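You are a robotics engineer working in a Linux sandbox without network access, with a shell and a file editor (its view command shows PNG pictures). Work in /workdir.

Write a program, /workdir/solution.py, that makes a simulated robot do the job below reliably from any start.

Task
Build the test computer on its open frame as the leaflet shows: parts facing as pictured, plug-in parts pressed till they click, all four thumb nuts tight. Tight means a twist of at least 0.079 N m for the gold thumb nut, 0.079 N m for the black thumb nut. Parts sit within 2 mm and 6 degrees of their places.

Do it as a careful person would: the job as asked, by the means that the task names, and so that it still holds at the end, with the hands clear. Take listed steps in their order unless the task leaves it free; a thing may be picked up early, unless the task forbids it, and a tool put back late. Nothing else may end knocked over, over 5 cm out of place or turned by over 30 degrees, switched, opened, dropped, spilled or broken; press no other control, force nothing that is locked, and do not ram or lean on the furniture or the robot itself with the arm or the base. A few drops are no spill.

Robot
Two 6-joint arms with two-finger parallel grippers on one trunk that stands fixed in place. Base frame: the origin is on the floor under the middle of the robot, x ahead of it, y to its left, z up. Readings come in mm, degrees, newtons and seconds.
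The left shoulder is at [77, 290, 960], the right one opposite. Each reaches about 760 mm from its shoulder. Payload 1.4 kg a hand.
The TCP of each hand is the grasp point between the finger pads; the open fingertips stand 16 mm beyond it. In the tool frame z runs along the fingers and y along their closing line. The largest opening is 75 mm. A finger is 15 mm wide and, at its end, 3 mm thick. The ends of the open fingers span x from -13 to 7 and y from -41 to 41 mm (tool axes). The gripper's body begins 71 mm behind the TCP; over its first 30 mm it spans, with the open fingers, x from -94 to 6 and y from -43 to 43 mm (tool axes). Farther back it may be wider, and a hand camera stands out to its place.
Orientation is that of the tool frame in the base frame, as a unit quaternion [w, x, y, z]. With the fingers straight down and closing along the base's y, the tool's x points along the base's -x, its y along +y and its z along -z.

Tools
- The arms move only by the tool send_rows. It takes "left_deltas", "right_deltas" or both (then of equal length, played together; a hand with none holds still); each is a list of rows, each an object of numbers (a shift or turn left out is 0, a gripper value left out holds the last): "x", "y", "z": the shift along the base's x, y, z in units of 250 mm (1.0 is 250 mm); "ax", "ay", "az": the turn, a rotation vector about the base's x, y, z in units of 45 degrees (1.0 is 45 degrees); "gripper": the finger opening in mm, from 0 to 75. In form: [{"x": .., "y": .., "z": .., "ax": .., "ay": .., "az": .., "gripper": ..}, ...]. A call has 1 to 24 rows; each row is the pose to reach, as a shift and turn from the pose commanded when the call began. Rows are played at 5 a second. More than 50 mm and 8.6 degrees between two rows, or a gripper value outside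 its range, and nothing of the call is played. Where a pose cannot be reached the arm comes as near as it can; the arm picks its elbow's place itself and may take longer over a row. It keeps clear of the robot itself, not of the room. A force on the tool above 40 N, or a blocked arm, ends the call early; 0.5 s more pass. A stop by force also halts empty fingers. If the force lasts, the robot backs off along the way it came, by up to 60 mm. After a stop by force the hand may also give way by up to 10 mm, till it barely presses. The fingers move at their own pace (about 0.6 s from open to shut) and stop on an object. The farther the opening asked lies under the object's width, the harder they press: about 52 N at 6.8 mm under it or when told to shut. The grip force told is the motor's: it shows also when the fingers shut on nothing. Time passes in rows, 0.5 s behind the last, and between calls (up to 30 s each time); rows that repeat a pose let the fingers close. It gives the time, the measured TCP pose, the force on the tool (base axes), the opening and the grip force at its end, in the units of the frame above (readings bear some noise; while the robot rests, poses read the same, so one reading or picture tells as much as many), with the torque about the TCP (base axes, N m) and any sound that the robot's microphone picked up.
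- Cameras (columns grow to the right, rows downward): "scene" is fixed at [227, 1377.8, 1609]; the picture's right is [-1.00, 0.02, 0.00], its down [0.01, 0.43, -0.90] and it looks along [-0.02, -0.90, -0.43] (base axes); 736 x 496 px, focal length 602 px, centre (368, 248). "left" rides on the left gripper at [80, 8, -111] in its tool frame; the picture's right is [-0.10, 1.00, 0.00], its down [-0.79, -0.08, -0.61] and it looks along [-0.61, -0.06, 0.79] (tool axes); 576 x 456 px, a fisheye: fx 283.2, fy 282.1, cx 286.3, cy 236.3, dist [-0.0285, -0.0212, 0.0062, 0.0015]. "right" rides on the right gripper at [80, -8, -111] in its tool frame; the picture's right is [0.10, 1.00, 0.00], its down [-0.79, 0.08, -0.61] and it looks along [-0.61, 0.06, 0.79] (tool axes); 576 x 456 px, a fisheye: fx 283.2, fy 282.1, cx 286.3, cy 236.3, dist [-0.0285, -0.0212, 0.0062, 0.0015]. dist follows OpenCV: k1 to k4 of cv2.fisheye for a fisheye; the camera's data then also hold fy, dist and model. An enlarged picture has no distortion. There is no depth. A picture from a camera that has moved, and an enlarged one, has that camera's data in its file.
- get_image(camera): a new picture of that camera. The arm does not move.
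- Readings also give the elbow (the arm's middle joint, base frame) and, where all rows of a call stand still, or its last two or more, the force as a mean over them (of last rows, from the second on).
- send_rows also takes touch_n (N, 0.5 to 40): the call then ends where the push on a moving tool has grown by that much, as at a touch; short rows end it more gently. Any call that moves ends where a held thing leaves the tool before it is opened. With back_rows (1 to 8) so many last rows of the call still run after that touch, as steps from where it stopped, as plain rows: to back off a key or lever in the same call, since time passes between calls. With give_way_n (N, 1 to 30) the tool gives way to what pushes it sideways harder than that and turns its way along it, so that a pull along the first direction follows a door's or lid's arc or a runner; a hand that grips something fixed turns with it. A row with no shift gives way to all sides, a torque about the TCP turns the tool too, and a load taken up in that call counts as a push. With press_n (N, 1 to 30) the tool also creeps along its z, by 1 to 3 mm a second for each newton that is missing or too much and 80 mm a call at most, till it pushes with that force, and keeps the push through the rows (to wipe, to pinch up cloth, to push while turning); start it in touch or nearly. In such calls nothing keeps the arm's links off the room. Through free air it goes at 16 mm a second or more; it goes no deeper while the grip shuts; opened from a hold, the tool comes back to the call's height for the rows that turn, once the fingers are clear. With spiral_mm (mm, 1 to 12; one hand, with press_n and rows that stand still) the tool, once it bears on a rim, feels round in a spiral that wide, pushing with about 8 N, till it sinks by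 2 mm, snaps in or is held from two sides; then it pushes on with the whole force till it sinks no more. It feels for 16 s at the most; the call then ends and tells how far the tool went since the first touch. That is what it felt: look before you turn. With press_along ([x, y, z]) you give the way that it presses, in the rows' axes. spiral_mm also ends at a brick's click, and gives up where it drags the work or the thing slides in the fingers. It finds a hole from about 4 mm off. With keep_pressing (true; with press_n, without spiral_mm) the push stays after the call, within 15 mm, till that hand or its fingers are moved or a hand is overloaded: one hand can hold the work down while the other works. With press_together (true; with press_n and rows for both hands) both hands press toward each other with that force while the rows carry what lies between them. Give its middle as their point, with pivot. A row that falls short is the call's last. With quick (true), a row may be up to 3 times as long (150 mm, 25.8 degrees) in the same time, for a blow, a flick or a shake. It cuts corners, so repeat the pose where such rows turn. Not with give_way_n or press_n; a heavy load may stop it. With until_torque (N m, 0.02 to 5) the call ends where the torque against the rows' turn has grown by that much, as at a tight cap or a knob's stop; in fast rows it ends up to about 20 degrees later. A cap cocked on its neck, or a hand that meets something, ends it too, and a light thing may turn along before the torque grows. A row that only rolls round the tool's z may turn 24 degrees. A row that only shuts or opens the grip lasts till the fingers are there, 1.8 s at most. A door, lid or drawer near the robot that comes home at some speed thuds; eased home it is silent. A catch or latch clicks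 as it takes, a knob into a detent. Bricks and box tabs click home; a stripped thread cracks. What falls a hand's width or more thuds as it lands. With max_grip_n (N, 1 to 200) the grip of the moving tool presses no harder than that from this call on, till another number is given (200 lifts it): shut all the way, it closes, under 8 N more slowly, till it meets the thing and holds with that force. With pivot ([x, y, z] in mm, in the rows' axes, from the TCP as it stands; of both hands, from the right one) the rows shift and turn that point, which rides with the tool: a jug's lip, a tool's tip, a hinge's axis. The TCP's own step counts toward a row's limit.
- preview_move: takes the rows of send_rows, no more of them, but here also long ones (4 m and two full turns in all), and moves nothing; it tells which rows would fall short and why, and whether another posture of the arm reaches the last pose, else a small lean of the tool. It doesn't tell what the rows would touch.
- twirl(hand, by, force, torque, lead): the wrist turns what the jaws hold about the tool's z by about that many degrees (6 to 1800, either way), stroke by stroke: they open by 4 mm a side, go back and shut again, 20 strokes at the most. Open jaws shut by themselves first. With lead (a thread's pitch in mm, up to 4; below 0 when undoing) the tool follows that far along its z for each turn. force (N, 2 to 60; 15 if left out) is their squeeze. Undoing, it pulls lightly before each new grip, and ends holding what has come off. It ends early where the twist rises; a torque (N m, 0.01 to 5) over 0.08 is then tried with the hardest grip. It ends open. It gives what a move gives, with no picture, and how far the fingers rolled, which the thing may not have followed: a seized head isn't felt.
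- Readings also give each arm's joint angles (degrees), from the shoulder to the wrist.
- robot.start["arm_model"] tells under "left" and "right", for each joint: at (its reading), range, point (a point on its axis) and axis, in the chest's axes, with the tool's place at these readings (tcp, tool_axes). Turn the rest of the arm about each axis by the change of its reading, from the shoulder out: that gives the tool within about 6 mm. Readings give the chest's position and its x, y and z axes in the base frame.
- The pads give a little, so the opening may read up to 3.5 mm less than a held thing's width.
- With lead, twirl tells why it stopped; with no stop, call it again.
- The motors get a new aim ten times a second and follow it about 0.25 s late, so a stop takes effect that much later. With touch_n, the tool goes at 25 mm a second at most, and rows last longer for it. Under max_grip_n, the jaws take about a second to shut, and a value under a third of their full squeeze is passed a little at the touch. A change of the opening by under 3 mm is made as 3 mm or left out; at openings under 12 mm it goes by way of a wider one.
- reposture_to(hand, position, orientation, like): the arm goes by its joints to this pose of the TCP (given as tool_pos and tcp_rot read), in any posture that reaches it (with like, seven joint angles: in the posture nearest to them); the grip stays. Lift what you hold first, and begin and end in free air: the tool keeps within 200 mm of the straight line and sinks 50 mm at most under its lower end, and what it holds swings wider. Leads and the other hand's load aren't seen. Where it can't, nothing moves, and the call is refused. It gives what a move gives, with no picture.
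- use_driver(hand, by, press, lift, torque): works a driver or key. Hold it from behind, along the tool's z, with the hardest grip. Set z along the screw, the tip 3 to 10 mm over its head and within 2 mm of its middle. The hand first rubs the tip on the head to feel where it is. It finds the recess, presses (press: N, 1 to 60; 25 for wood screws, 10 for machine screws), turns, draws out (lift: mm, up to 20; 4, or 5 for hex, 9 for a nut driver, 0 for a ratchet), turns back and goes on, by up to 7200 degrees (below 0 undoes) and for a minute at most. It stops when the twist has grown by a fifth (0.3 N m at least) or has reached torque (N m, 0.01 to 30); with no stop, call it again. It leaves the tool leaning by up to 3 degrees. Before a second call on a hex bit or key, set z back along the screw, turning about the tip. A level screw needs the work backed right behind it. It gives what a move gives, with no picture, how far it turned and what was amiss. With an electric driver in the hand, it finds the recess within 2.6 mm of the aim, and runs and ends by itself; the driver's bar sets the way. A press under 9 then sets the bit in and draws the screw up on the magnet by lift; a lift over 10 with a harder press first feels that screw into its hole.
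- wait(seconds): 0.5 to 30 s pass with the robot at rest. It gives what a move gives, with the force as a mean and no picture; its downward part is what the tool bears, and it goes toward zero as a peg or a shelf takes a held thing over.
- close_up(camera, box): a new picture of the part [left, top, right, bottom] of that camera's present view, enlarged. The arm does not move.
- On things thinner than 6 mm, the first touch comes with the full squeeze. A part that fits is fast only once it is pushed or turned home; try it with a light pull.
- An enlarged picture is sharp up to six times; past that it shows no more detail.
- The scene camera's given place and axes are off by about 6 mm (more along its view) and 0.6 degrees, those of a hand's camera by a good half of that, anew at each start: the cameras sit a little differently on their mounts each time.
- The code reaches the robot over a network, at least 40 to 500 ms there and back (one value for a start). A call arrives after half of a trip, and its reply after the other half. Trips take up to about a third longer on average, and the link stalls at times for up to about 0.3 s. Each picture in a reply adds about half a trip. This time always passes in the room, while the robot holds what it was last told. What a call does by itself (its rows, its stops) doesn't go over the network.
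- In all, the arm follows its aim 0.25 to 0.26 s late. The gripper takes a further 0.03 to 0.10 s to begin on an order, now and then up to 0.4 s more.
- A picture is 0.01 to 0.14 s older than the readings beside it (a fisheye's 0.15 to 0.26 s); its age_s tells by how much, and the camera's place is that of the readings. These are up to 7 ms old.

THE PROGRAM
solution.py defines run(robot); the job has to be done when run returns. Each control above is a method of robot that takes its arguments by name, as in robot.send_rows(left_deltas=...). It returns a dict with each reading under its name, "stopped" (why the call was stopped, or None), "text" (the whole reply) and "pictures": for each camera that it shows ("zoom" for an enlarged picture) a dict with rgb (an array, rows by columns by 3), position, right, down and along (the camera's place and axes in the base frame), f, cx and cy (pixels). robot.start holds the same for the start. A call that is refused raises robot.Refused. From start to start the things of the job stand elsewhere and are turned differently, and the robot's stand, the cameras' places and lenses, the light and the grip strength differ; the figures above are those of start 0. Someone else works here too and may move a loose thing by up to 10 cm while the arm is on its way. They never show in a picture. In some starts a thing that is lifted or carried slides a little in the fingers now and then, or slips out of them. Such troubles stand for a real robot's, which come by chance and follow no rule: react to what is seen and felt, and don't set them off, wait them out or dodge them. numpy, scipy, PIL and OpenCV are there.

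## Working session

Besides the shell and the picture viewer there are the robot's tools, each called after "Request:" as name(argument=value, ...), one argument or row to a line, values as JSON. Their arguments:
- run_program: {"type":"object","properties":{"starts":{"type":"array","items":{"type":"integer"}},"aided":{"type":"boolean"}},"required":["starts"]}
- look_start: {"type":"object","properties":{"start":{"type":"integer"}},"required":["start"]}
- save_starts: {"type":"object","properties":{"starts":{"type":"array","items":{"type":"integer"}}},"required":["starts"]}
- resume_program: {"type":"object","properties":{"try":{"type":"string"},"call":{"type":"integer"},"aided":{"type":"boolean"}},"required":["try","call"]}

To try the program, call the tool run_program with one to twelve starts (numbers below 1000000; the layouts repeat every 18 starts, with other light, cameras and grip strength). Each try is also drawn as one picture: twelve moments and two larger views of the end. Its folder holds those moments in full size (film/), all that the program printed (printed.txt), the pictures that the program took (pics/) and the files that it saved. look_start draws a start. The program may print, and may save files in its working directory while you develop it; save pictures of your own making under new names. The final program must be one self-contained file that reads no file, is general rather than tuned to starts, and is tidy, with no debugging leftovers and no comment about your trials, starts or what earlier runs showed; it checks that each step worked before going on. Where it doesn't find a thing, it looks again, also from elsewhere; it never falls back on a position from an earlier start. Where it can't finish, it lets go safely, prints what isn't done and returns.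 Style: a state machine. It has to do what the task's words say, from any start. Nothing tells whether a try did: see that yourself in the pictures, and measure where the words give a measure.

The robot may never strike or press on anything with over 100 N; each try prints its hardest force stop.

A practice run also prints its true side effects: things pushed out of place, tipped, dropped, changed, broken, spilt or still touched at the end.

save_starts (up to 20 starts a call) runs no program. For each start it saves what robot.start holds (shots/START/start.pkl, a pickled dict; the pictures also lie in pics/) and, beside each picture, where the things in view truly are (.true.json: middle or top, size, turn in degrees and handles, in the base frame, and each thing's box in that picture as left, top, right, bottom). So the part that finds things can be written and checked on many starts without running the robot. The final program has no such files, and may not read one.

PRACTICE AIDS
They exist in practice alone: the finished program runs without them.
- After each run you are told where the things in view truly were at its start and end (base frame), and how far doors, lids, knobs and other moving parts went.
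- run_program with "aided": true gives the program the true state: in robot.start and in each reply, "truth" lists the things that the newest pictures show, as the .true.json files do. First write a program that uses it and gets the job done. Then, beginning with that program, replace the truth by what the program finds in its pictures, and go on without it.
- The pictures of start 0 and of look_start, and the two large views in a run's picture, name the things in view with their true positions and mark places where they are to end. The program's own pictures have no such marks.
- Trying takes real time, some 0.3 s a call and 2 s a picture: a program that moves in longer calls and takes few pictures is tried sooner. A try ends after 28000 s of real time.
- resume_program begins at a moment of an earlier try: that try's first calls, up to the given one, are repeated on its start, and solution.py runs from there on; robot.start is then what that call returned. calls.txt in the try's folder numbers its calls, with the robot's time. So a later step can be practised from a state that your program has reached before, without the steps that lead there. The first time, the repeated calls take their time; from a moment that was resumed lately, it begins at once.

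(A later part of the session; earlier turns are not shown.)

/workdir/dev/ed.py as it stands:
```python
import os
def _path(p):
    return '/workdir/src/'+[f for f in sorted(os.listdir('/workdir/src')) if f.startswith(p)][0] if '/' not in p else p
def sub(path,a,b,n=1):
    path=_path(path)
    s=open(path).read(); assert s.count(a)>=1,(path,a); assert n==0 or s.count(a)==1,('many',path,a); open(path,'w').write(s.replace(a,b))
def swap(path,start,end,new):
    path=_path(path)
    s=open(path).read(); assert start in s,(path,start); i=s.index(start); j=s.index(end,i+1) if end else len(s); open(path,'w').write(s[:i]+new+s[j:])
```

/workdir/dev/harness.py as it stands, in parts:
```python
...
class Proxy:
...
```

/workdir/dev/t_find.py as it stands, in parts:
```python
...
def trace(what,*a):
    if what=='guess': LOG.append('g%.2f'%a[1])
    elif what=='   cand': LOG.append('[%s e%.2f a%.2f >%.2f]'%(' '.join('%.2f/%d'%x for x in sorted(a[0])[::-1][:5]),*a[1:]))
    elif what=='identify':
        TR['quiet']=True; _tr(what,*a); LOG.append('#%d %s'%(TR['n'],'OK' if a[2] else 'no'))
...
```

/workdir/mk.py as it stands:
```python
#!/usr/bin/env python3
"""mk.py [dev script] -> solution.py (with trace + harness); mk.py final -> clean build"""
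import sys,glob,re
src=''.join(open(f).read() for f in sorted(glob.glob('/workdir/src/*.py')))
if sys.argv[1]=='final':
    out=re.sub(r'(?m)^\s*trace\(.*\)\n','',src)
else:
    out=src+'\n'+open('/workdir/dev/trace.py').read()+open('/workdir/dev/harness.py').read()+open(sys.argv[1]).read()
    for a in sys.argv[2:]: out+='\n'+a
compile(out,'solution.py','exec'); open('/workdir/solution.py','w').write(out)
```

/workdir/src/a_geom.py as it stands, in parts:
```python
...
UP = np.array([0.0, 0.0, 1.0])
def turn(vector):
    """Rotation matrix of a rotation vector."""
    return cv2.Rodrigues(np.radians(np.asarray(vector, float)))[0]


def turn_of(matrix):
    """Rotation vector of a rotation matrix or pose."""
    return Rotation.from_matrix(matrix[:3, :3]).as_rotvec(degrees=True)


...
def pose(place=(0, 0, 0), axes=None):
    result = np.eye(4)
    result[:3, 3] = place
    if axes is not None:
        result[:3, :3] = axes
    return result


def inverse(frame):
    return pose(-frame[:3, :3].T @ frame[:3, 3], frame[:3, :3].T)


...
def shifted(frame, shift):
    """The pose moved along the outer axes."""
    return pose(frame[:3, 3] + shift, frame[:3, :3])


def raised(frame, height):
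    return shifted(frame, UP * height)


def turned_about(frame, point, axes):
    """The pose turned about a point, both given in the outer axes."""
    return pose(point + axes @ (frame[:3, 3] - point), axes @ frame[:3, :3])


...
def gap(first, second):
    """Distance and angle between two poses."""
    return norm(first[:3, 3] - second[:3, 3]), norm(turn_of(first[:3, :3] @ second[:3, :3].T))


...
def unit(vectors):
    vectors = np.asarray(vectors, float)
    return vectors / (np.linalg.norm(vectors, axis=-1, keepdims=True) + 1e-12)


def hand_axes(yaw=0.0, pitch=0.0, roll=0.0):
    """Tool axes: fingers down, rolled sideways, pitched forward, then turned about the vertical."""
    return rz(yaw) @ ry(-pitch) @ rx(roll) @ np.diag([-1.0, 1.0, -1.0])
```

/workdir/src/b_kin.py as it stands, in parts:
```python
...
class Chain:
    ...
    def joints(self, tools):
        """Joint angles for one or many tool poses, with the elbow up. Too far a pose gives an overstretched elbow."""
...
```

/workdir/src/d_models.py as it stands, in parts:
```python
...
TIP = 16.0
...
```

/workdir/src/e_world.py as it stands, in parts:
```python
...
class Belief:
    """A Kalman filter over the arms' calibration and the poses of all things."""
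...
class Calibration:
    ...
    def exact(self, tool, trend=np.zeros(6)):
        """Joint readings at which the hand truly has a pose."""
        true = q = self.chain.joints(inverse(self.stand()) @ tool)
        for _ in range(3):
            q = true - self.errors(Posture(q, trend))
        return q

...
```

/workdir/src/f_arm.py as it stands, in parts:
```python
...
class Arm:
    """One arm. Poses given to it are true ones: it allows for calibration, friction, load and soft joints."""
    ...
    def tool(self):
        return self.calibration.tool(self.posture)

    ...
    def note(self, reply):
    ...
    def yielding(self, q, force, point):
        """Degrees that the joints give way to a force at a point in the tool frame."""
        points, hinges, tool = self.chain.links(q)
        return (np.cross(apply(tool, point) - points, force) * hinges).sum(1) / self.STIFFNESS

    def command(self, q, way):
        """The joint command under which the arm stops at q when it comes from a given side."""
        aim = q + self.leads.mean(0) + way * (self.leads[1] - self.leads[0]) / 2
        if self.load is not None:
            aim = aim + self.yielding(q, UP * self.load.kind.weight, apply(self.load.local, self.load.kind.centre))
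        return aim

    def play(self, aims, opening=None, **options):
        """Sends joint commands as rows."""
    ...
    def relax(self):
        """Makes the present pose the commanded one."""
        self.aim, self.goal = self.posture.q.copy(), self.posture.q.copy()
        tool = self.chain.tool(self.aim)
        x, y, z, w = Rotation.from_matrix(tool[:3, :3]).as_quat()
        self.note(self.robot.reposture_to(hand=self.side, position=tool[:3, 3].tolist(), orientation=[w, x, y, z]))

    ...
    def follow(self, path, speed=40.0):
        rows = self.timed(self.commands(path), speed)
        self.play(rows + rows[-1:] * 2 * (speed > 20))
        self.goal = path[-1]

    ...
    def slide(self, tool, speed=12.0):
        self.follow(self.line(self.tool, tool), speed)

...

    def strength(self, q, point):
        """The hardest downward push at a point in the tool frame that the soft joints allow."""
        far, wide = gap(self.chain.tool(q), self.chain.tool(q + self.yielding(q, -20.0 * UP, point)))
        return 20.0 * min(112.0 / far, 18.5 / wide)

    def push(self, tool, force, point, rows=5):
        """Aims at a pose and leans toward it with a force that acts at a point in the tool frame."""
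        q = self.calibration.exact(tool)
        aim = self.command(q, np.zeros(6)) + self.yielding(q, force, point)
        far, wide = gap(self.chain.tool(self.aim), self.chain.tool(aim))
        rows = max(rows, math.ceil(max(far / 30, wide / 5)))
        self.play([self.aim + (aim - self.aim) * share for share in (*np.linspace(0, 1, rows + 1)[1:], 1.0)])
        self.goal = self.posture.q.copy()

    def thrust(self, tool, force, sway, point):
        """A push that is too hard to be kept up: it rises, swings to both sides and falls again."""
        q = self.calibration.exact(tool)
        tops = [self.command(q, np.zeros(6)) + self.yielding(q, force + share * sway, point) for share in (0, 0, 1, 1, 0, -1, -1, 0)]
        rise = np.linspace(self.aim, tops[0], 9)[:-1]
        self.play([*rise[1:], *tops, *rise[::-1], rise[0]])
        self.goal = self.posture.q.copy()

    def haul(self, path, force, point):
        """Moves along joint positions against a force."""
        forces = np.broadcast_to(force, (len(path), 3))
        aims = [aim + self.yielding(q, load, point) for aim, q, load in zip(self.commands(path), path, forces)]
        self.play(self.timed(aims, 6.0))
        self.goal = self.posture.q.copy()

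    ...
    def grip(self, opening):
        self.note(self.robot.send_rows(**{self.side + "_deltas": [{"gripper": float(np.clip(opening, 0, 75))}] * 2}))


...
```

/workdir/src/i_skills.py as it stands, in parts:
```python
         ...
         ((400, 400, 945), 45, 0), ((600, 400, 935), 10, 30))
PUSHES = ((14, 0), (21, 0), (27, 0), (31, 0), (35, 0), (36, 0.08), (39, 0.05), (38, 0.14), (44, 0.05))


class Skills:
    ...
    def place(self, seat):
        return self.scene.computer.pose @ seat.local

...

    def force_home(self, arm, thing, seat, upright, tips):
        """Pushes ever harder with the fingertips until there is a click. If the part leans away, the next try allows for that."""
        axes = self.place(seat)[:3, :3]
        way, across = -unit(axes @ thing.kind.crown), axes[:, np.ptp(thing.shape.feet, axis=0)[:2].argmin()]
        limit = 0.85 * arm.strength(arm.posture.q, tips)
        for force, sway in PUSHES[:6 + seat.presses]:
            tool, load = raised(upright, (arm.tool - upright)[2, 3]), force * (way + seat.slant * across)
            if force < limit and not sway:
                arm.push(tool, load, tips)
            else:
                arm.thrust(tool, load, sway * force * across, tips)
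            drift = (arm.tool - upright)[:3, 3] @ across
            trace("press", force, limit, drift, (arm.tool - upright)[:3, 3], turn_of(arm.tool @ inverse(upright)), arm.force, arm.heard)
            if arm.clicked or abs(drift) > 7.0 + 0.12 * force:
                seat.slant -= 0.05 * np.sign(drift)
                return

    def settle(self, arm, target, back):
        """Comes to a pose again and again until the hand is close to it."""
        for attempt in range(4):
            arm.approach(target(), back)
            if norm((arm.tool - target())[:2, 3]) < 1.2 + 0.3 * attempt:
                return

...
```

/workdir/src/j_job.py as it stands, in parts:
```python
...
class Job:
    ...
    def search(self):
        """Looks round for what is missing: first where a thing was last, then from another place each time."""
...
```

```bash
cd /workdir && cat dev/x_push2.py; grep -h "" runs/046*/printed.txt | cut -c1-250 | head -40
```

```text
def run(robot):
    robot=Proxy(robot); A=Arm(robot,'left',Belief()); tips=np.array([0,0,TIP]); A.grip(0)
    def state(tag,f):
        c=A.chain.tool(A.aim); t=A.chain.tool(A.posture.q)
        print(tag,round(f),'F',A.force,'gap',np.round(gap(c,t)),'tip',apply(t,tips).round(1),(A.reply['stopped'] or '')[:90])
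    def rows_to(aim,shares):
        start=A.chain.tool(A.aim); rows=[]
        for s in shares:
            T=A.chain.tool(A.aim+(aim-A.aim)*s); rows.append(dict(zip(("x","y","z","ax","ay","az"),map(float,np.r_[(T[:3,3]-start[:3,3])/250,turn_of(T[:3,:3]@start[:3,:3].T)/45]))))
        return rows
    for (x,y),pitch in (((560,150),30),):
      for mode in ('slow','jab','quick','press','give'):
        yaw=math.degrees(math.atan2(y-300,x-60)); axes=hand_axes(yaw,pitch)
        top=pose(np.array([x,y,790.])-axes@tips,axes)
        A.follow([A.chain.joints(raised(top,30))]); A.slide(top)
        r=robot.send_rows(left_deltas=[{'z':-k*5/250} for k in range(1,20)],touch_n=4); A.note(r); A.relax()
        lim=A.strength(A.posture.q,tips); print('---',mode,'q',A.posture.q.round(0),'limit',lim)
        for f in (6,lim*.7,lim): A.push(A.tool,-f*UP,tips); state('push',f)
        q=A.posture.q.copy()
        try:
            if mode=='slow':
                for f in (1.1,1.2,1.3,1.4,1.5,1.6): A.push(A.tool,-f*lim*UP,tips); state('more',f*lim)
            if mode in('jab','quick'):
                aim=q+A.yielding(q,-2*lim*UP,tips)
                r=robot.send_rows(left_deltas=rows_to(aim,(1/3,2/3,1,1) if mode=='jab' else (1,1,1)),quick=mode=='quick'); A.note(r); A.aim=aim; state(mode,2*lim)
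                print([l for l in r['text'].splitlines() if 'N' in l and ('peak' in l or 'stop' in l)])
            if mode=='press':
                for k in range(3):
                    r=robot.send_rows(left_deltas=[{'z':0}]*12,press_n=30,press_along=[0,0,-1]); A.note(r); state('press_n',30); print(r['text'][:150].replace('\n','|'))
                    if r['stopped']: break
            if mode=='give':
                aim=q+A.yielding(q,-1.6*lim*UP,tips)
                r=robot.send_rows(left_deltas=rows_to(aim,np.r_[np.linspace(0,1,8)[1:],1,1]),press_n=30,press_along=[0,0,-1]); A.note(r); A.aim=aim; state(mode,1.6*lim)
        except Trouble as e: state('trouble '+str(e)[-60:],0)
        A.relax(); A.slide(raised(A.tool,25))
   #4 send_rows [] stopped in row 8 (left hand): the force on the tool changed by as much as was asked; the commanded pose now lies on the row's line, as far along as the tool got []
--- slow q [17. 48. 87. 15. 90. -0.] limit 17.057703059828984
push 6 F [ 2.2 -0.2  4.5] gap [38.  6.] tip [558.6 150.  758.4] 
push 12 F [ 1.3 -0.7 10.9] gap [75. 12.] tip [556.7 150.5 756.1] 
push 17 F [ 0.6 -0.3 17.2] gap [107.  18.] tip [555.  149.6 754.2] 
more 19 F [ 0.3 -0.4 17.7] gap [118.  20.] tip [554.4 149.3 753.5] 
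more 20 F [ 1.1 -0.8 19.1] gap [127.  21.] tip [553.3 150.1 752. ] 
more 22 F [ 0.9  0.3 20.9] gap [135.  23.] tip [551.7 149.5 750.3] 
more 24 F [ 1.2  0.  22. ] gap [145.  24.] tip [551.4 149.3 750. ] 
   #13 send_rows [] stopped in row 6 (left hand): the arm was blocked (hand on something outside); the commanded pose is now the measured one []
trouble mething outside); the commanded pose is now the measured one 0 F [-1.6  0.6  1.3] gap [2. 0.] tip [563.1 148.7 760.4] 
   #19 send_rows [] stopped in row 9 (left hand): the force on the tool changed by as much as was asked; the commanded pose now lies on the row's line, as far along as the tool got []
--- jab q [17. 48. 87. 15. 90.  0.] limit 16.972897725361403
push 6 F [ 1.4 -0.5  4.5] gap [38.  6.] tip [559.  150.5 758.5] 
push 12 F [ 1.7 -0.3  9.9] gap [75. 12.] tip [556.7 150.8 756.1] 
push 17 F [ 0.3 -0.6 16.2] gap [107.  18.] tip [555.6 150.6 753.9] 
   #24 send_rows [] stopped in row 4 (left hand): the arm was blocked (hand on something outside); the commanded pose is now the measured one []
jab 34 F [-0.6  0.   3.5] gap [214.  38.] tip [562.6 147.5 759. ] stopped in row 4 (left hand): the arm was blocked (hand on something outside); the command
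[]
   #29 send_rows [] stopped in row 9 (left hand): the force on the tool changed by as much as was asked; the commanded pose now lies on the row's line, as far along as the tool got []
--- quick q [17. 48. 87. 15. 90. -0.] limit 16.953687837252318
push 6 F [ 1.4 -0.5  5.9] gap [38.  6.] tip [559.  150.3 758.2] 
push 12 F [ 0.  -0.5 12.1] gap [76. 13.] tip [557.3 150.6 756.3] 
push 17 F [ 1.2 -0.4 16.4] gap [107.  18.] tip [555.5 150.3 754.1] 
   #34 send_rows [] stopped in row 3 (left hand): the arm was blocked (hand on something outside); the commanded pose is now the measured one []
quick 34 F [0.2 0.3 3.6] gap [215.  38.] tip [562.7 148.3 759.1] stopped in row 3 (left hand): the arm was blocked (hand on something outside); the command
[]
   #39 send_rows [] stopped in row 9 (left hand): the force on the tool changed by as much as was asked; the commanded pose now lies on the row's line, as far along as the tool got []
--- press q [17. 48. 87. 15. 90.  0.] limit 16.86244183451561
push 6 F [ 0.9 -0.4  6.9] gap [38.  6.] tip [560.1 150.5 758.3] 
push 12 F [ 0.4  0.2 11.1] gap [75. 12.] tip [557.7 150.5 756.2] 
push 17 F [ 1.2 -1.1 16.8] gap [107.  18.] tip [556.4 150.2 754.4] 
press_n 30 F [-6.1  1.  28.6] gap [103.  17.] tip [556.4 150.1 748.1] 
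t: 75.7|left_tool_pos: [549.1, 152.3, 762.2]|left_tcp_rot: [0.242, 0.14, 0.959, -0.036]|left_ft_force: [-6.1, 1.0, 28.6]|left_mean force: [-4.09, 1.27
press_n 30 F [-6.4  2.6 29.3] gap [102.  17.] tip [555.9 150.3 746.6] 
t: 78.7|left_tool_pos: [548.7, 152.4, 760.7]|left_tcp_rot: [0.238, 0.14, 0.96, -0.035]|left_ft_force: [-6.4, 2.6, 29.3]|left_mean force: [-6.11, 1.89,
press_n 30 F [-6.3  2.  30.1] gap [102.  17.] tip [555.8 150.4 746.3] 
t: 81.7|left_tool_pos: [548.6, 152.5, 760.5]|left_tcp_rot: [0.238, 0.14, 0.961, -0.035]|left_ft_force: [-6.3, 2.0, 30.1]|left_mean force: [-6.83, 2.1,
   #51 send_rows [] stopped in row 8 (left hand): the force on the tool changed by as much as was asked; the commanded pose now lies on the row's line, as far along as the tool got []
--- give q [17. 48. 87. 15. 90.  0.] limit 16.918493752544933
```

```bash
cd /workdir && cat > dev/x_push3.py <<'EOF'
def run(robot):
    robot=Proxy(robot); A=Arm(robot,'left',Belief()); tips=np.array([0,0,TIP]); A.grip(0)
    (x,y),pitch=(615,150),28
    yaw=math.degrees(math.atan2(y-300,x-60)); axes=hand_axes(yaw,pitch)
    top=pose(np.array([x,y,790.])-axes@tips,axes)
    A.follow([A.chain.joints(raised(top,60))]); A.slide(top)
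    r=robot.send_rows(left_deltas=[{'z':-k*5/250} for k in range(1,20)],touch_n=4); A.note(r); A.relax()
    home=A.tool; lim=A.strength(A.posture.q,tips); print('q',A.posture.q.round(0),'limit',lim)
    import re,os
    odd=int(re.search(r'start(\d+)',os.getcwd()).group(1))%36>17
    for force,up,hold in ([(37,2,h) for h in (0,1,2,3,5)]+[(37,3,1),(37,3,2)] if odd else [(48,2,0),(48,2,1),(48,3,0),(48,3,1),(43,2,1),(43,2,2),(43,2,4)]):
        try:
            A.push(home,-4*UP,tips); A.push(A.tool,-.85*lim*UP,tips)
            q=A.calibration.exact(A.tool); base=A.aim.copy(); peak=A.command(q,np.zeros(6))+A.yielding(q,-force*UP,tips)
            rise=np.linspace(base,peak,up+1); t0=robot.t
            print('try',force,up,hold,'step',np.round(gap(A.chain.tool(rise[0]),A.chain.tool(rise[1]))),'J2',(peak-A.posture.q)[1].round(1))
            A.play([*rise[1:],*[peak]*hold,*rise[-2::-1],base],quick=True)
            print('   passed',round(robot.t-t0,1),A.force,(A.tool-home)[:3,3].round(1))
        except Trouble as e:
            print('   stopped',(A.tool-home)[:3,3].round(1)); A.slide(raised(home,10)); A.slide(home,3.)
    A.relax(); A.slide(raised(A.tool,25))
EOF
./mk.py dev/x_push3.py
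```

```text
(no output)
```

Request:
run_program(
  starts=[4,22],
)

```text
start 4: the program ran to its end; ended at 101 s after 49 calls; force stops 0; side effects: none; picture: runs/057_start4/film.png
truly, at the start (base frame, mm): open test frame middle [456.0, 22.0, 756.0], turned -89.0 degrees; bare mainboard middle [515.0, 295.0, 776.0], turned -90.0 degrees; desktop processor middle [365.0, 355.0, 758.0], turned -90.0 degrees; contact frame middle [371.0, 266.0, 759.0], turned -92.0 degrees; black thumb nut middle [309.0, 239.0, 747.0], turned 68.0 degrees; purple memory module middle [349.0, -210.0, 760.0], turned -90.0 degrees; gold thumb nut middle [316.0, 162.0, 747.0], turned -166.0 degrees; black thumb nut middle [300.0, -47.0, 747.0], turned -15.0 degrees; purple memory module middle [390.0, -210.0, 760.0], turned -90.0 degrees; chipset heat sink middle [324.0, -89.0, 749.0], turned 57.0 degrees; start button module middle [623.0, 2.0, 748.0], turned 107.0 degrees; plug-in power module middle [370.0, -327.0, 763.0], turned -90.0 degrees; tower cooler middle [547.0, -393.0, 769.0], turned 98.0 degrees; cooler fan middle [335.0, -436.0, 752.0], turned 166.0 degrees; slim graphics card middle [515.0, -330.0, 783.0], turned -90.0 degrees; test drive middle [495.0, -273.0, 794.0], turned -90.0 degrees
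truly, at the end (base frame, mm): open test frame middle [456.0, 22.0, 756.0], turned -89.0 degrees; bare mainboard middle [515.0, 295.0, 776.0], turned -90.0 degrees; desktop processor middle [365.0, 355.0, 758.0], turned -90.0 degrees; contact frame middle [371.0, 266.0, 759.0], turned -92.0 degrees; black thumb nut middle [309.0, 239.0, 747.0], turned 68.0 degrees; purple memory module middle [349.0, -210.0, 760.0], turned -90.0 degrees; gold thumb nut middle [316.0, 162.0, 747.0], turned -166.0 degrees; black thumb nut middle [300.0, -47.0, 747.0], turned -15.0 degrees; purple memory module middle [390.0, -210.0, 760.0], turned -90.0 degrees; chipset heat sink middle [324.0, -89.0, 749.0], turned 57.0 degrees; start button module middle [623.0, 2.0, 748.0], turned 107.0 degrees; plug-in power module middle [370.0, -327.0, 763.0], turned -90.0 degrees; tower cooler middle [547.0, -393.0, 769.0], turned 98.0 degrees; cooler fan middle [335.0, -436.0, 752.0], turned 166.0 degrees; slim graphics card middle [515.0, -330.0, 783.0], turned -90.0 degrees; test drive middle [495.0, -273.0, 794.0], turned -90.0 degrees
   #4 send_rows [] stopped in row 11 (left hand): the force on the tool changed by as much as was asked; the commanded pose now lies on the row's line, as far along as the tool got []
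q [15. 63. 60. 28. 90.  0.] limit 16.11424308301849
try 48 2 0 step [113.  19.] J2 19.0
   #8 send_rows [] stopped in row 4 (left hand): the arm was blocked (hand on something outside); the commanded pose is now the measured one []
   stopped [ 4.7 -2.1  0.6]
try 48 2 1 step [113.  19.] J2 19.0
   #14 send_rows [] stopped in row 4 (left hand): the arm was blocked (hand on something outside); the commanded pose is now the measured one []
   stopped [-0.6 -0.1  0.2]
try 48 3 0 step [76. 12.] J2 18.9
   #20 send_rows [] stopped in row 4 (left hand): the arm was blocked (hand on something outside); the commanded pose is now the measured one []
   stopped [-1.8  1.   0. ]
try 48 3 1 step [76. 12.] J2 19.0
   #26 send_rows [] stopped in row 4 (left hand): the arm was blocked (hand on something outside); the commanded pose is now the measured one []
   stopped [-0.7  0.6  0. ]
try 43 2 1 step [96. 16.] J2 17.0
   #32 send_rows [] stopped in row 4 (left hand): the arm was blocked (hand on something outside); the commanded pose is now the measured one []
   stopped [-0.6 -0.2  0.1]
try 43 2 2 step [96. 16.] J2 17.0
   #38 send_rows [] stopped in row 4 (left hand): the arm was blocked (hand on something outside); the commanded pose is now the measured one []
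   stopped [-1.4  1.  -0.1]
try 43 2 4 step [97. 16.] J2 17.0
   #44 send_rows [] stopped in row 4 (left hand): the arm was blocked (hand on something outside); the commanded pose is now the measured one []
   stopped [-1.9 -1.2 -0.2]

start 22: the program ran to its end; ended at 85 s after 46 calls; force stops 0; side effects: none; picture: runs/057_start22/film.png
truly, at the start (base frame, mm): open test frame middle [456.0, 22.0, 756.0], turned -89.0 degrees; bare mainboard middle [515.0, 295.0, 776.0], turned -90.0 degrees; desktop processor middle [365.0, 355.0, 758.0], turned -90.0 degrees; contact frame middle [371.0, 266.0, 759.0], turned -92.0 degrees; gold thumb nut middle [621.0, 83.0, 747.0], turned 76.0 degrees; black thumb nut middle [309.0, 239.0, 747.0], turned 68.0 degrees; purple memory module middle [349.0, -210.0, 760.0], turned -90.0 degrees; gold thumb nut middle [316.0, 162.0, 747.0], turned -166.0 degrees; black thumb nut middle [300.0, -47.0, 747.0], turned -15.0 degrees; purple memory module middle [390.0, -210.0, 760.0], turned -90.0 degrees; chipset heat sink middle [324.0, -89.0, 749.0], turned 57.0 degrees; start button module middle [623.0, 2.0, 748.0], turned 107.0 degrees; plug-in power module middle [370.0, -327.0, 763.0], turned -90.0 degrees; tower cooler middle [547.0, -393.0, 769.0], turned 98.0 degrees; cooler fan middle [335.0, -436.0, 752.0], turned 166.0 degrees; slim graphics card middle [515.0, -330.0, 783.0], turned -90.0 degrees
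truly, at the end (base frame, mm): open test frame middle [456.0, 22.0, 756.0], turned -89.0 degrees; bare mainboard middle [515.0, 295.0, 776.0], turned -90.0 degrees; desktop processor middle [365.0, 355.0, 758.0], turned -90.0 degrees; contact frame middle [371.0, 266.0, 759.0], turned -92.0 degrees; gold thumb nut middle [621.0, 83.0, 747.0], turned 76.0 degrees; black thumb nut middle [309.0, 239.0, 747.0], turned 68.0 degrees; purple memory module middle [349.0, -210.0, 760.0], turned -90.0 degrees; gold thumb nut middle [316.0, 162.0, 747.0], turned -166.0 degrees; black thumb nut middle [300.0, -47.0, 747.0], turned -15.0 degrees; purple memory module middle [390.0, -210.0, 760.0], turned -90.0 degrees; chipset heat sink middle [324.0, -89.0, 749.0], turned 57.0 degrees; start button module middle [623.0, 2.0, 748.0], turned 107.0 degrees; plug-in power module middle [370.0, -327.0, 763.0], turned -90.0 degrees; tower cooler middle [547.0, -393.0, 769.0], turned 98.0 degrees; cooler fan middle [335.0, -436.0, 752.0], turned 166.0 degrees; slim graphics card middle [515.0, -330.0, 783.0], turned -90.0 degrees
   #4 send_rows [] stopped in row 11 (left hand): the force on the tool changed by as much as was asked; the commanded pose now lies on the row's line, as far along as the tool got []
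q [15. 63. 60. 29. 90.  0.] limit 16.204903976132467
try 37 2 0 step [77. 13.] J2 14.6
   passed 1.6 [ 0.5  0.5 13.9] [-4.   1.1 -4.7]
try 37 2 1 step [77. 13.] J2 14.6
   #11 send_rows [] stopped in row 4 (left hand): the arm was blocked (hand on something outside); the commanded pose is now the measured one []
   stopped [1.8 1.3 0. ]
try 37 2 2 step [76. 12.] J2 14.6
   #17 send_rows [] stopped in row 4 (left hand): the arm was blocked (hand on something outside); the commanded pose is now the measured one []
   stopped [2.2 0.4 0.4]
try 37 2 3 step [77. 13.] J2 14.6
   #23 send_rows [] stopped in row 4 (left hand): the arm was blocked (hand on something outside); the commanded pose is now the measured one []
   stopped [ 3.3  0.2 -0.3]
try 37 2 5 step [77. 13.] J2 14.6
   #29 send_rows [] stopped in row 4 (left hand): the arm was blocked (hand on something outside); the commanded pose is now the measured one []
   stopped [ 3.5 -3.1  1. ]
try 37 3 1 step [51.  8.] J2 14.6
   #35 send_rows [] stopped in row 5 (left hand): the arm was blocked (hand on something outside); the commanded pose is now the measured one []
   stopped [ 0.9  1.1 -0.4]
try 37 3 2 step [51.  8.] J2 14.5
   #41 send_rows [] stopped in row 5 (left hand): the arm was blocked (hand on something outside); the commanded pose is now the measured one []
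   stopped [ 1.8 -2.3  0.4]
```

```bash
cd /workdir && cat > /tmp/e.py <<'EOF'
exec(open('/workdir/dev/ed.py').read())
swap('f_arm','    def strength(self','    def push(self','''    def strength(self, q, point):
        """The hardest downward push at a point in the tool frame that the soft joints can keep up."""
        give = self.yielding(q, -20.0 * UP, point)
        far, wide = gap(self.chain.tool(q), self.chain.tool(q + give))
        return 20.0 * min(112.0 / far, 18.5 / wide, 9.7 / abs(give[1]))

''')
swap('f_arm','    def thrust(self','    def haul(self','''    def thrust(self, tool, force, point):
        """Raises a push for a moment to more than the arm can keep up."""
        q = self.calibration.exact(tool)
        rise = np.linspace(self.aim, self.command(q, np.zeros(6)) + self.yielding(q, force, point), 3)
        self.play([rise[k] for k in (1, 2, 2, 2, 1, 0, 0)], quick=True)
        self.goal = self.posture.q.copy()

''')
swap('i_skills','    def force_home(self','    def settle(self','''    def force_home(self, arm, thing, seat, upright, tips):
        """Pushes ever harder with the fingertips until there is a click. If the part leans away, the next try allows for that."""
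        axes, narrow = self.place(seat)[:3, :3], np.ptp(thing.shape.feet, axis=0)[:2].argmin()
        across, along = axes[:, narrow], axes[:, 1 - narrow]
        way = seat.slant * across - unit(axes @ thing.kind.crown)

        def drift():
            return (arm.tool - upright)[:3, 3] @ across

        def righted():
            roll = turn_of(arm.tool[:3, :3] @ upright[:3, :3].T) @ along
            return shifted(turned_about(arm.tool, arm.tool[:3, 3], turn(-roll * along)), -drift() * across)

        for force in np.unique(np.minimum((14, 21, 27, 31, 35), arm.strength(arm.posture.q, tips))):
            arm.push(righted(), force * way, tips)
            trace("press", force, drift(), (arm.tool - upright)[:3, 3], turn_of(arm.tool @ inverse(upright)), arm.force, arm.heard)
            if arm.clicked or abs(drift()) > 5.0 + 0.12 * force + seat.presses:
                seat.slant -= 0.05 * np.sign(drift())
                return
        arm.thrust(righted(), min(39.0 + 3.0 * seat.presses, 48.0) * (way + (0, 0, 0.06, -0.06)[seat.presses % 4] * along), tips)

''')
sub('i_skills','''PUSHES = ((14, 0), (21, 0), (27, 0), (31, 0), (35, 0), (36, 0.08), (39, 0.05), (38, 0.14), (44, 0.05))
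''','')
EOF
python3 /tmp/e.py; sed -n 70,440p src/g_sight.py
```

```text
    def placed(self):
        return [thing for thing in self.things if thing.local is not None]

    def homes(self, thing):
        return [self.bench.pose @ stored for name, stored, _ in STORED if name == thing.name]

    def grounded(self, thing):
        """A thing's pose, raised out of the mat or tray if it has been measured a little too low."""
        floor = min(self.bare.heights(thing.middle), BENCH_TOP + 4.0)
        return raised(thing.pose, max(floor - apply(thing.pose, thing.shape.corners)[:, 2].min(), 0.0))

    def is_loose(self, thing):
        """Whether a thing is out of the places in the trays."""
        return not any(gap(home, thing.pose)[0] < 25 and lean(thing.pose) < 25 for home in self.homes(thing))

    def distrust(self, point):
        """Has the things near a mishap measured anew when they next come into view."""
        for thing in self.placed():
            if thing.hand is None and thing is not self.computer and norm((thing.middle - point)[:2]) < thing.shape.radius + 70:
                self.belief.loosen(thing, SETTLED)
                thing.seen = False

    def bare(self):
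        shoulders = Shape([box((100, 166), (-495, 495), (840, 895), None)])
        return Relief([(self.bench.shape, self.bench.pose), (shoulders, pose())])

    def relief(self, *without, extra=()):
        things = [(thing.shape, thing.pose) for thing in self.placed() if thing.hand is None and thing not in without]
        return Relief([*things, *extra], self.bare)

    def scenery(self, *without):
        """Shapes and poses of all that a camera may see."""
        hands = [(hand_shape(round(arm.opening, 1)), arm.tool) for arm in self.arms if self.fingers not in without]
        if any(thing in self.landmarks for thing in without):
            return [(self.mat, self.bench.pose), *hands]
        return [(thing.shape, thing.pose) for thing in [self.bench, *self.placed()]
                if thing.local is not None and thing not in without] + hands

    # ---- measuring

    def match(self, arm, view, thing, change=STILL):
        """Fits a thing to a picture, as widely as the doubt about it and a change since the last look ask."""
        view.eye = arm.eye
        middle, radius = thing.middle, min(thing.shape.radius, 150.0)
        own = thing.rows(middle)[:, thing.slot]
        rows = thing.rows(middle) - arm.calibration.eye_rows(arm.posture, middle)
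        sight = middle - view.eye[:3, 3]
        noise = variances([0.08] * 3 + [math.degrees(0.08 / radius)] * 3) + own @ change @ own.T
        noise[:3, :3] += np.outer(sight, sight) * (0.14 / radius + 1.0 / radius ** 2) ** 2
        match = Match([view], thing.shape, thing.pose, self.belief.doubt(rows) + noise, self.scenery(thing)).solve()
        match.rows, match.change, match.colours = rows, change, match.colouring()
        match.quality = math.sqrt(match.support * match.colours) * (match.count >= 8)
        match.good = match.quality >= np.interp(min(match.doubt, 0.6 * match.moved + 0.5), (1.0, 4.0), (0.3, 0.42)) and match.surprise < 7.0
        return match

    def adopt(self, thing, match):
        self.belief.loosen(thing, match.change)
        self.belief.learn(match.rows, match.prior, match.twist, match.covariance)

    def measure(self, arm, view, thing, change=STILL, upset=None, least=0.0):
        """Measures a thing that may have moved a little or, if that fits clearly better, a good deal."""
        match = self.match(arm, view, thing, change)
        if upset is not None and (match.quality < 0.62 or match.surprise > 4.0):
            wide = self.match(arm, view, thing, upset)
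            match = wide if wide.good and (wide.quality > match.quality + 0.06 or not match.good) else match
        good = match.good and match.quality >= least
        trace("measure", thing.name + "*" * (match.change is upset), match, good, view, self)
        if good and not (thing.hand is arm and thing.seen and match.moved < 0.1):
            self.adopt(thing, match)
            view.eye, thing.seen = arm.eye, True
        return good

    def exposure(self, view, thing, frame=None):
        """The share of a thing that is in a picture and not hidden."""
        points = apply(thing.pose if frame is None else frame, thing.shape.edges.mean(1)[::len(thing.shape.edges) // 60 + 1])
        reach = np.linalg.norm(points - view.eye[:3, 3], axis=1)
        depth = cast(self.scenery(thing), view.eye[:3, 3], unit(points - view.eye[:3, 3]))[0]
        return np.mean(view.shows(view.project(points)) & (depth > reach - 5))

    def zoom(self, arm, points, margin=10.0):
        """An enlarged picture of some points and their surroundings."""
        lens = arm.lens
        lens.eye = arm.eye
        pixels = lens.project(np.asarray(points))
        low, high = pixels.min(0), pixels.max(0)
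        least = max(48.0 * (lens.rays((low + high) / 2) @ lens.eye[:3, 2]) ** 2, 16.0)
        half = min(max((high - low).max() / 2 + margin / lens.grain(np.mean(points, axis=0)), least), 200.0)
        middle = np.clip((low + high) / 2, half + 1, lens.size - half - 1)
        return self.picture(arm, [*(middle - half), *(middle + half)])

    def picture(self, arm, box=None):
        """A new picture, with its exposure and tint set by what is known to be in it."""
        view = arm.picture(box)
        if arm.oriented:
            pixels = np.stack(np.meshgrid(*(np.linspace(4, size - 5, 24) for size in view.size)), -1).reshape(-1, 2)
            _, colour, normal, _ = cast(self.scenery(), view.eye[:3, 3], view.rays(pixels))
            expected, seen = shaded(colour, normal), sample(view.blurred(1.5), pixels)
            good = ~np.isnan(expected[:, 0]) & (likeness(seen, expected) > 0.25) & view.shows(pixels)
            if good.sum() > 40:
                view.rgb, view.blurs = view.rgb * np.float32(np.median((expected[good] + 5) / (seen[good] + 5), axis=0)), {}
        return view

    def look_at(self, arm, thing, change=STILL, upset=None, least=0.0):
        """Measures a thing in an enlarged picture."""
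        doubt = self.belief.doubt(thing.rows(thing.middle) - arm.calibration.eye_rows(arm.posture, thing.middle)) + change
        margin = (8.0 if upset is None else 14.0) + min(1.5 * math.sqrt(np.trace(doubt[:3, :3])), 30.0)
        return self.measure(arm, self.zoom(arm, apply(thing.pose, thing.shape.corners), margin), thing, change, upset, least)

    # ---- getting to know the cameras and the bench

    def calibrate(self, arm):
        """Learns from the fingers how the camera sits, and from the mat how it tints."""
        view = arm.picture()
        pixels = np.stack(np.meshgrid(*(np.arange(0, size, 4) for size in view.size)), -1).reshape(-1, 2)
        colours = sample(view.rgb, pixels[view.rays(pixels)[:, 2] < -0.5])
        mat = colours[likeness(colours, np.array(MAT, float)) > 0.5]
        if len(mat) > 200:
            arm.gain = arm.gain * MAT / np.median(mat, axis=0)
        self.fingers.shape = hand_shape(round(arm.opening, 1))
        self.fingers.put(pose(), STILL, arm)
        tips = [(x, y * (arm.opening / 2 + 10), z) for x, z in ((7, TIP), (-30, -20)) for y in (-1, 1)]
        return self.measure(arm, self.zoom(arm, apply(arm.tool, tips)), self.fingers)

    def orient(self, arm):
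        """Finds the trays in an arm's first pictures, with the help of the parts stored on them."""
        view, board = arm.picture(), self.kinds["mainboard"]
        if self.bench.local is None:
            arm.oriented = any(self.try_bench(arm, view, pixel) for pixel in self.spots(view, board, board.marks[0], None))
            for thing, (_, stored, spread) in zip(self.things, STORED if arm.oriented else ()):
                thing.put(self.bench.pose @ stored, variances(spread))
            return
        for tray in sorted(self.landmarks, key=lambda tray: view.grain(tray.middle)):
            view.eye = arm.eye
            if self.exposure(view, tray) > 0.75 and view.grain(tray.middle) < 1.7:
                arm.oriented |= self.look_at(arm, tray, least=0.55)

    def try_bench(self, arm, view, pixel):
        """Takes a green patch for the mainboard on its tray, and sees whether that fits."""
        stored, before = STORED[0][1], self.belief.covariance.copy()
        point = view.on_level(pixel, BENCH_TOP + stored[2, 3])
        for thing in (self.bench, *self.landmarks):
            thing.put(pose(point - stored[:3, 3]), STILL)
        self.belief.tie(across_sight(view, point) @ arm.calibration.eye_rows(arm.posture, point)[:3], np.eye(2) * 20.0 ** 2)
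        if not self.look_at(arm, self.landmarks[0], least=0.58):
            self.bench.local, self.belief.covariance = None, before
            return False
        offset = arm.calibration.values[:3] * (1, 1, 0)
        for thing in (self.bench, *self.landmarks):
            thing.local = shifted(thing.local, -offset)
        for each in self.arms:
            each.calibration.values[:3] -= offset
        return True

    # ---- finding things

    def ground(self, view):
        """For a grid of pixels: the colours expected, and where nothing new can be made out."""
        grid = np.stack(np.meshgrid(*(np.arange(0, size, 2) for size in view.size)), -1)
        x, y, _ = np.moveaxis(apply(inverse(self.bench.pose), view.on_level(grid, BENCH_TOP + 20)), -1, 0)
        inside = (x > BENCH_X[0] - 60) & (x < 330) & (y > BENCH_Y[0] - 50) & (y < BENCH_Y[1] + 30) & view.shows(grid)
        expected = np.full((*inside.shape, 3), np.nan)
        _, colour, normal, _ = cast(self.scenery(), view.eye[:3, 3], view.rays(grid[inside]))
        expected[inside] = shaded(colour, normal)
        return expected

    def spots(self, view, kind, mark, expected):
        """Pixels where a patch of a telling colour shows that nothing known accounts for, the likeliest first."""
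        seen = view.blurred(0.7)[::2, ::2]
        like = likeness(seen, mark.colour)
        if expected is not None and kind.shape.radius < 20:
            like = np.maximum(like, likeness(seen, 0.75 * mark.colour + 0.25 * expected))
        mask = like > 0.4
        if expected is not None:
            known = np.isnan(expected[..., 0]) | (likeness(np.nan_to_num(expected), mark.colour) > 0.4)
            mask &= (like > likeness(seen, expected)) & ~known
        size = 1 + 2 * (kind.shape.radius > 40)
        mask = cv2.morphologyEx(mask.astype(np.uint8), cv2.MORPH_OPEN, np.ones((2, 2) if size == 1 else (size, size)))
        mask = cv2.morphologyEx(mask, cv2.MORPH_CLOSE, np.ones((size, size)))
        _, _, stats, centres = cv2.connectedComponentsWithStats(mask)
        found = []
        for cells, pixel in zip(stats[1:, cv2.CC_STAT_AREA], 2 * centres[1:]):
            area = cells * (2 * view.grain(view.on_level(pixel, BENCH_TOP + 10))) ** 2
            if 0.1 * mark.patch < area < min(6 * kind.shape.radius ** 2, 12 * mark.patch) and view.rays(pixel)[2] < -0.25:
                found.append((abs(math.log(area / mark.patch)), pixel))
        return [pixel for _, pixel in sorted(found, key=lambda entry: entry[0])]

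    def clues(self, view, thing, expected):
        """Marks and pixels worth a closer look. A thing that was lost may show any of its colours, not far from where it was."""
        kind = thing.kind
        if thing.last is None:
            return [(kind.marks[0], pixel) for pixel in self.spots(view, kind, kind.marks[0], expected)[:4]]
        found = [(gap(pose(view.on_level(pixel, BENCH_TOP + 10)), thing.last)[0] + 25 * rank, mark, pixel)
                 for mark in kind.marks for rank, pixel in enumerate(self.spots(view, kind, mark, expected))]
        return [(mark, pixel) for far, mark, pixel in sorted(found, key=lambda entry: entry[0])[:5] if far < 400 or kind.shape.radius < 20]

    def support(self, point):
        """Height of what lies under a point."""
        fixed = [(thing.shape, thing.pose) for thing in (self.bench, self.computer) if thing.local is not None]
        offsets = np.array([(0, 0, 0), (4, 0, 0), (-4, 0, 0), (0, 4, 0), (0, -4, 0)])
        drops = [cast(fixed, np.r_[point[:2], BENCH_TOP + 300] + offset, -UP[None])[0][0] for offset in offsets]
        return BENCH_TOP + 300 - min(np.median(drops), 300.0)

    def resting(self, kind, mark, origin, ray):
        """Poses on level ground that put a coloured patch on a ray, each with the rank of the side that it rests on."""
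        for rank, rest in enumerate(kind.rests):
            height = apply(rest, mark.at)[2]
            floor = self.support(along_to(origin, ray, BENCH_TOP + height))
            for yaw in range(0, 360 // kind.repeats if abs(rest[2, 2]) > 0.99 else 360, 30):
                frame = pose(axes=rz(yaw)) @ rest
                yield shifted(frame, along_to(origin, ray, floor + height) - apply(frame, mark.at)), rank

    def guesses(self, view, thing, mark, ray):
        """Rated poses on level ground that put a coloured patch near a ray: the best ones, and the best on each side."""
        kind, others, random, rated = thing.kind, self.scenery(thing), np.random.default_rng(0), []
        for frame, rank in self.resting(kind, mark, view.eye[:3, 3], ray):
            jitter = random.normal(size=(48, 6)) * (*[0.1 * kind.shape.radius + 0.5] * 2, 0, 0, 0, 8)
            frames = twisted(frame, apply(frame, kind.shape.middle), jitter * (np.arange(48) > 0)[:, None])
            scores = Pattern(view, kind.shape, frame, others).rate(frames)
            rated.append((scores.max(), frames[scores.argmax()], rank))
        rated.sort(key=lambda entry: -entry[0] * (1.0 if entry[2] == 0 else 0.96))
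        ranks = [rank for *_, rank in rated]
        rated = [entry[:2] for k, entry in enumerate(rated) if k < 3 or ranks[:k].count(ranks[k]) < 1 + (len(kind.rests) < 4)]
        return sorted(rated, key=lambda entry: -entry[0])[:8]

    def evidence(self, view, thing, point):
        return Evidence(view, thing.shape, self.scenery(thing), point)

    def tumbled(self, view, thing, mark, ray):
        """Rated poses of a fallen thing near a ray, which may lean on whatever is there."""
        kind, origin, ground, random = thing.kind, view.eye[:3, 3], self.relief(thing), np.random.default_rng(0)
        point = origin + ray * min(cast(self.scenery(thing), origin, ray[None])[0][0] - 8.0, 900.0)
        evidence, radius = self.evidence(view, thing, point), kind.shape.radius
        probes = kind.shape.middle + radius * np.array([UP, -UP] + [(1, 0, 0)] * (kind.repeats == 1))

        def bettered(frames, count, spread, keep):
            jitter = random.normal(size=(count, len(frames), 6)) * spread * np.repeat((0.12 * radius, 9.0), 3)
            jitter[0], jitter[:count // 3, :, 3:5] = 0.0, 0.0
            tries = twisted(frames, placed(frames, kind.shape.middle[None])[:, 0], jitter)
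            tries = ground.lowered(kind, tries.reshape(-1, 4, 4), ray)
            gains = evidence.rate(tries)[0]
            best = gains.reshape(count, -1).argmax(0) * len(frames) + np.arange(len(frames))
            best = best[spaced(placed(tries[best], probes).reshape(len(best), -1), np.argsort(-gains[best]), 0.6 * radius, keep)]
            return tries[best], gains[best]

        axes = [rz(yaw) @ rest[:3, :3] for rest in kind.rests for yaw in range(0, 360, 15)] * 3
        axes = np.concatenate([axes, Rotation.random(1200, random_state=0).as_matrix()])
        frames = np.array([pose(point - each @ mark.at, each) for each in axes])
        for stage in ((3, 1.2, 50), (30, 1.0, 24), (40, 0.7, 12), (50, 0.4, 12)):
            frames, gains = bettered(frames, *stage)
        flips = [turned_about(pose(), kind.shape.middle, flip) for flip in Rotation.create_group("O").as_matrix()]
        frames = np.concatenate([frames, frames[0] @ np.array(flips)])
        for stage in ((24, 0.4, 10), (50, 0.2, 4)):
            frames, gains = bettered(frames, *stage)
        return [(gain, frame) for gain, frame in zip(gains, frames) if gain >= gains[0] - 0.3 * abs(gains[0])]

    def try_pose(self, arm, view, thing, frame, spread):
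        """Fits a thing from a guess that was read off this picture. Gives the fit and the belief that goes with it."""
        before = self.belief.covariance.copy()
        thing.put(frame, variances(spread * (80, 80, 1, 1, 1, 10)))
        rows = thing.rows(thing.middle) - arm.calibration.eye_rows(arm.posture, thing.middle)
        self.belief.tie(across_sight(view, thing.middle) @ rows[:3], np.eye(2) * (0.06 * thing.shape.radius + 0.6) ** 2)
        match = self.match(arm, view, thing)
        match.belief, self.belief.covariance, thing.local = self.belief.covariance, before, None
        return match

    def identify(self, arm, view, thing, mark, pixel):
        """Looks whether a coloured patch is the thing, and how it lies. One that was lost may lean on something."""
        ray, fallen = view.rays(pixel), thing.last is not None and thing is not self.computer
        guess, least = (self.tumbled, (0.15, 0.25)) if fallen else (self.guesses, (0.25, 0.35))
        guesses = guess(view, thing, mark, ray)
        trace("guess", thing.name, guesses[0][0], apply(guesses[0][1], thing.shape.middle))
        if guesses[0][0] < least[0]:
            return False
        if thing.shape.radius < 90 * view.grain(guesses[0][1][:3, 3]):
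            view = self.zoom(arm, apply(guesses[0][1], thing.shape.corners), 0.5 * thing.shape.radius)
            guesses = guess(view, thing, mark, ray)
            trace("guess", thing.name, guesses[0][0], apply(guesses[0][1], thing.shape.middle))
            if guesses[0][0] < least[1]:
                return False
        if fallen and guesses[0][0] > 0.7:
            guesses += self.guesses(view, thing, mark, ray)
        return self.recognise(arm, view, thing, [frame for _, frame in guesses], 30 < thing.shape.radius < 120)

    def recognise(self, arm, view, thing, frames, tilted, rival=0.0):
        """Takes the thing to be where it best fits a picture from some guesses, if it fits well."""
        spreads = [TILTED if tilted or gap(frame, settled(thing.kind, frame, 0.0))[1] > 3 else LYING for frame in frames]
        matches = [self.try_pose(arm, view, thing, frame, spread) for frame, spread in zip(frames, spreads)]
        best = max(matches, key=lambda match: match.quality + np.interp(lean(match.frame), (20, 40, 140, 160), (0.03, 0, 0, -0.05)))
        least = 0.56 if thing.shape.radius < 20 else 0.52
        if thing.last is not None:
            gain, area = np.ravel(self.evidence(view, thing, apply(best.frame, thing.shape.middle)).rate(best.frame[None]))
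            least += np.interp(gain / (area + 0.05), (0.0, 0.2, 0.5, 1.2), (0.2, 0.06, 0.0, -0.05))
            trace("   cand", [(round(m.quality, 2), round(lean(m.frame))) for m in matches], gain / (area + 0.05), area, least)
        good = best.quality >= max(least, rival) and self.exposure(view, thing, best.frame) > 0.65
        trace("identify", thing.name, best, good, view, self)
        if good:
            self.belief.covariance, thing.local, thing.hand, thing.seen = best.belief, best.guess, None, True
            self.adopt(thing, best)
            view.eye = arm.eye
            self.turn_about(view, thing)
        return good

    def turn_about(self, view, thing):
        """Takes a nut to be the other way round if its foot shows no hole, or its top shows one. Gives whether it does."""
        frame, top, toward = thing.pose, thing.shape.high[2], unit(view.eye[:3, 3] - thing.middle)
        end, circle = top * (frame[:3, 2] @ toward > 0), np.array([rz(angle)[0] for angle in range(0, 360, 20)])

        def brightness(points):
            return sample(view.blurred(1.0), view.project(apply(frame, points + end * UP))).sum(-1)

        if not thing.kind.bored or abs(frame[:3, 2] @ toward) < 0.4 or view.grain(thing.middle) > 0.6:
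            return False
        contrast = min(brightness(0.8 * circle + off).mean() for off in 1.0 * circle) / np.percentile(brightness(4.0 * circle), 35)
        trace("hole", thing.name, end, contrast, frame[:3, 2] @ toward)
        if contrast > 0.5 if end else contrast < 0.8:
            return False
        thing.local = thing.local @ pose(top * UP, rx(180))
        return True

    def reconsider(self, arm, thing):
        """Takes a small thing to lie on another side if that fits a picture clearly better. Gives whether it does."""
        view, mark, frame = self.zoom(arm, apply(thing.pose, thing.shape.corners)), thing.kind.marks[0], thing.local
        quality = self.match(arm, view, thing).quality
        if quality > 0.45 and self.turn_about(view, thing):
            return True
        guesses = self.guesses(view, thing, mark, unit(apply(frame, mark.at) - view.eye[:3, 3])) if quality < 0.62 else []
        frames = [guess for _, guess in guesses if 37 < lean(inverse(frame) @ guess) <= (143 if thing.kind.bored else 180)]
        if frames and self.recognise(arm, view, thing, frames, False, quality + 0.07):
            return True
        thing.local = frame
        return False

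    def look_back(self, arm, thing):
        """Looks closely for a lost thing: as it last stood, back in its holder, and anywhere near."""
        view = self.zoom(arm, [(*thing.last[:2, 3], BENCH_TOP + 15)], thing.shape.radius + 50.0)
        frames = [home for home in self.homes(thing) if all(gap(home, other.pose)[0] > 10 for other in self.placed())]
        points = apply(thing.last, thing.kind.skin)
        fall = max((points[:, 2] - self.relief().heights(points)).min(), 0.0)
        frames = [frame for frame in frames + [raised(thing.last, -fall)] * int(fall < 25) if self.exposure(view, thing, frame) > 0.65]
        if not (frames and self.recognise(arm, view, thing, frames, True)):
            self.find_missing(arm, view)

    def plainly_shown(self, view, thing):
        return view.grain(thing.middle) < 0.25 + 0.1 * min(thing.shape.radius, 14.0) and self.exposure(view, thing) > 0.7

    def looks_right(self, view, thing):
        """Whether the colours in a wide picture are much as the thing should make them."""
        jitter = np.random.default_rng(0).normal(size=(60, 6)) * (2.5, 2.5, 0.5, 0, 0, 1)
        pattern = Pattern(view, thing.shape, thing.pose, self.scenery(thing))
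        return pattern.rate(twisted(thing.pose, thing.middle, jitter)).max() > 0.42

    def scan(self, arm):
        """Takes a wide picture, checks what is known against it and looks in it for what is missing."""
        view = self.picture(arm)
        for thing in sorted(self.things, key=lambda thing: -thing.shape.radius):
            if thing.local is not None and thing.hand is None and self.plainly_shown(view, thing):
                if not (thing.seen and self.looks_right(view, thing)):
                    if not self.look_at(arm, thing, SETTLED if thing.seen else STILL, NUDGED if thing.seen else None, 0.38):
                        thing.forget()
                    view.eye = arm.eye
        self.find_missing(arm, view)

    def find_missing(self, arm, view):
        expected = None
        for thing in sorted(self.things, key=lambda thing: -thing.shape.radius):
            if thing.local is None:
                expected = self.ground(view) if expected is None else expected
                if any(self.identify(arm, view, thing, *clue) for clue in self.clues(view, thing, expected)):
                    expected, view.eye = None, arm.eye
```

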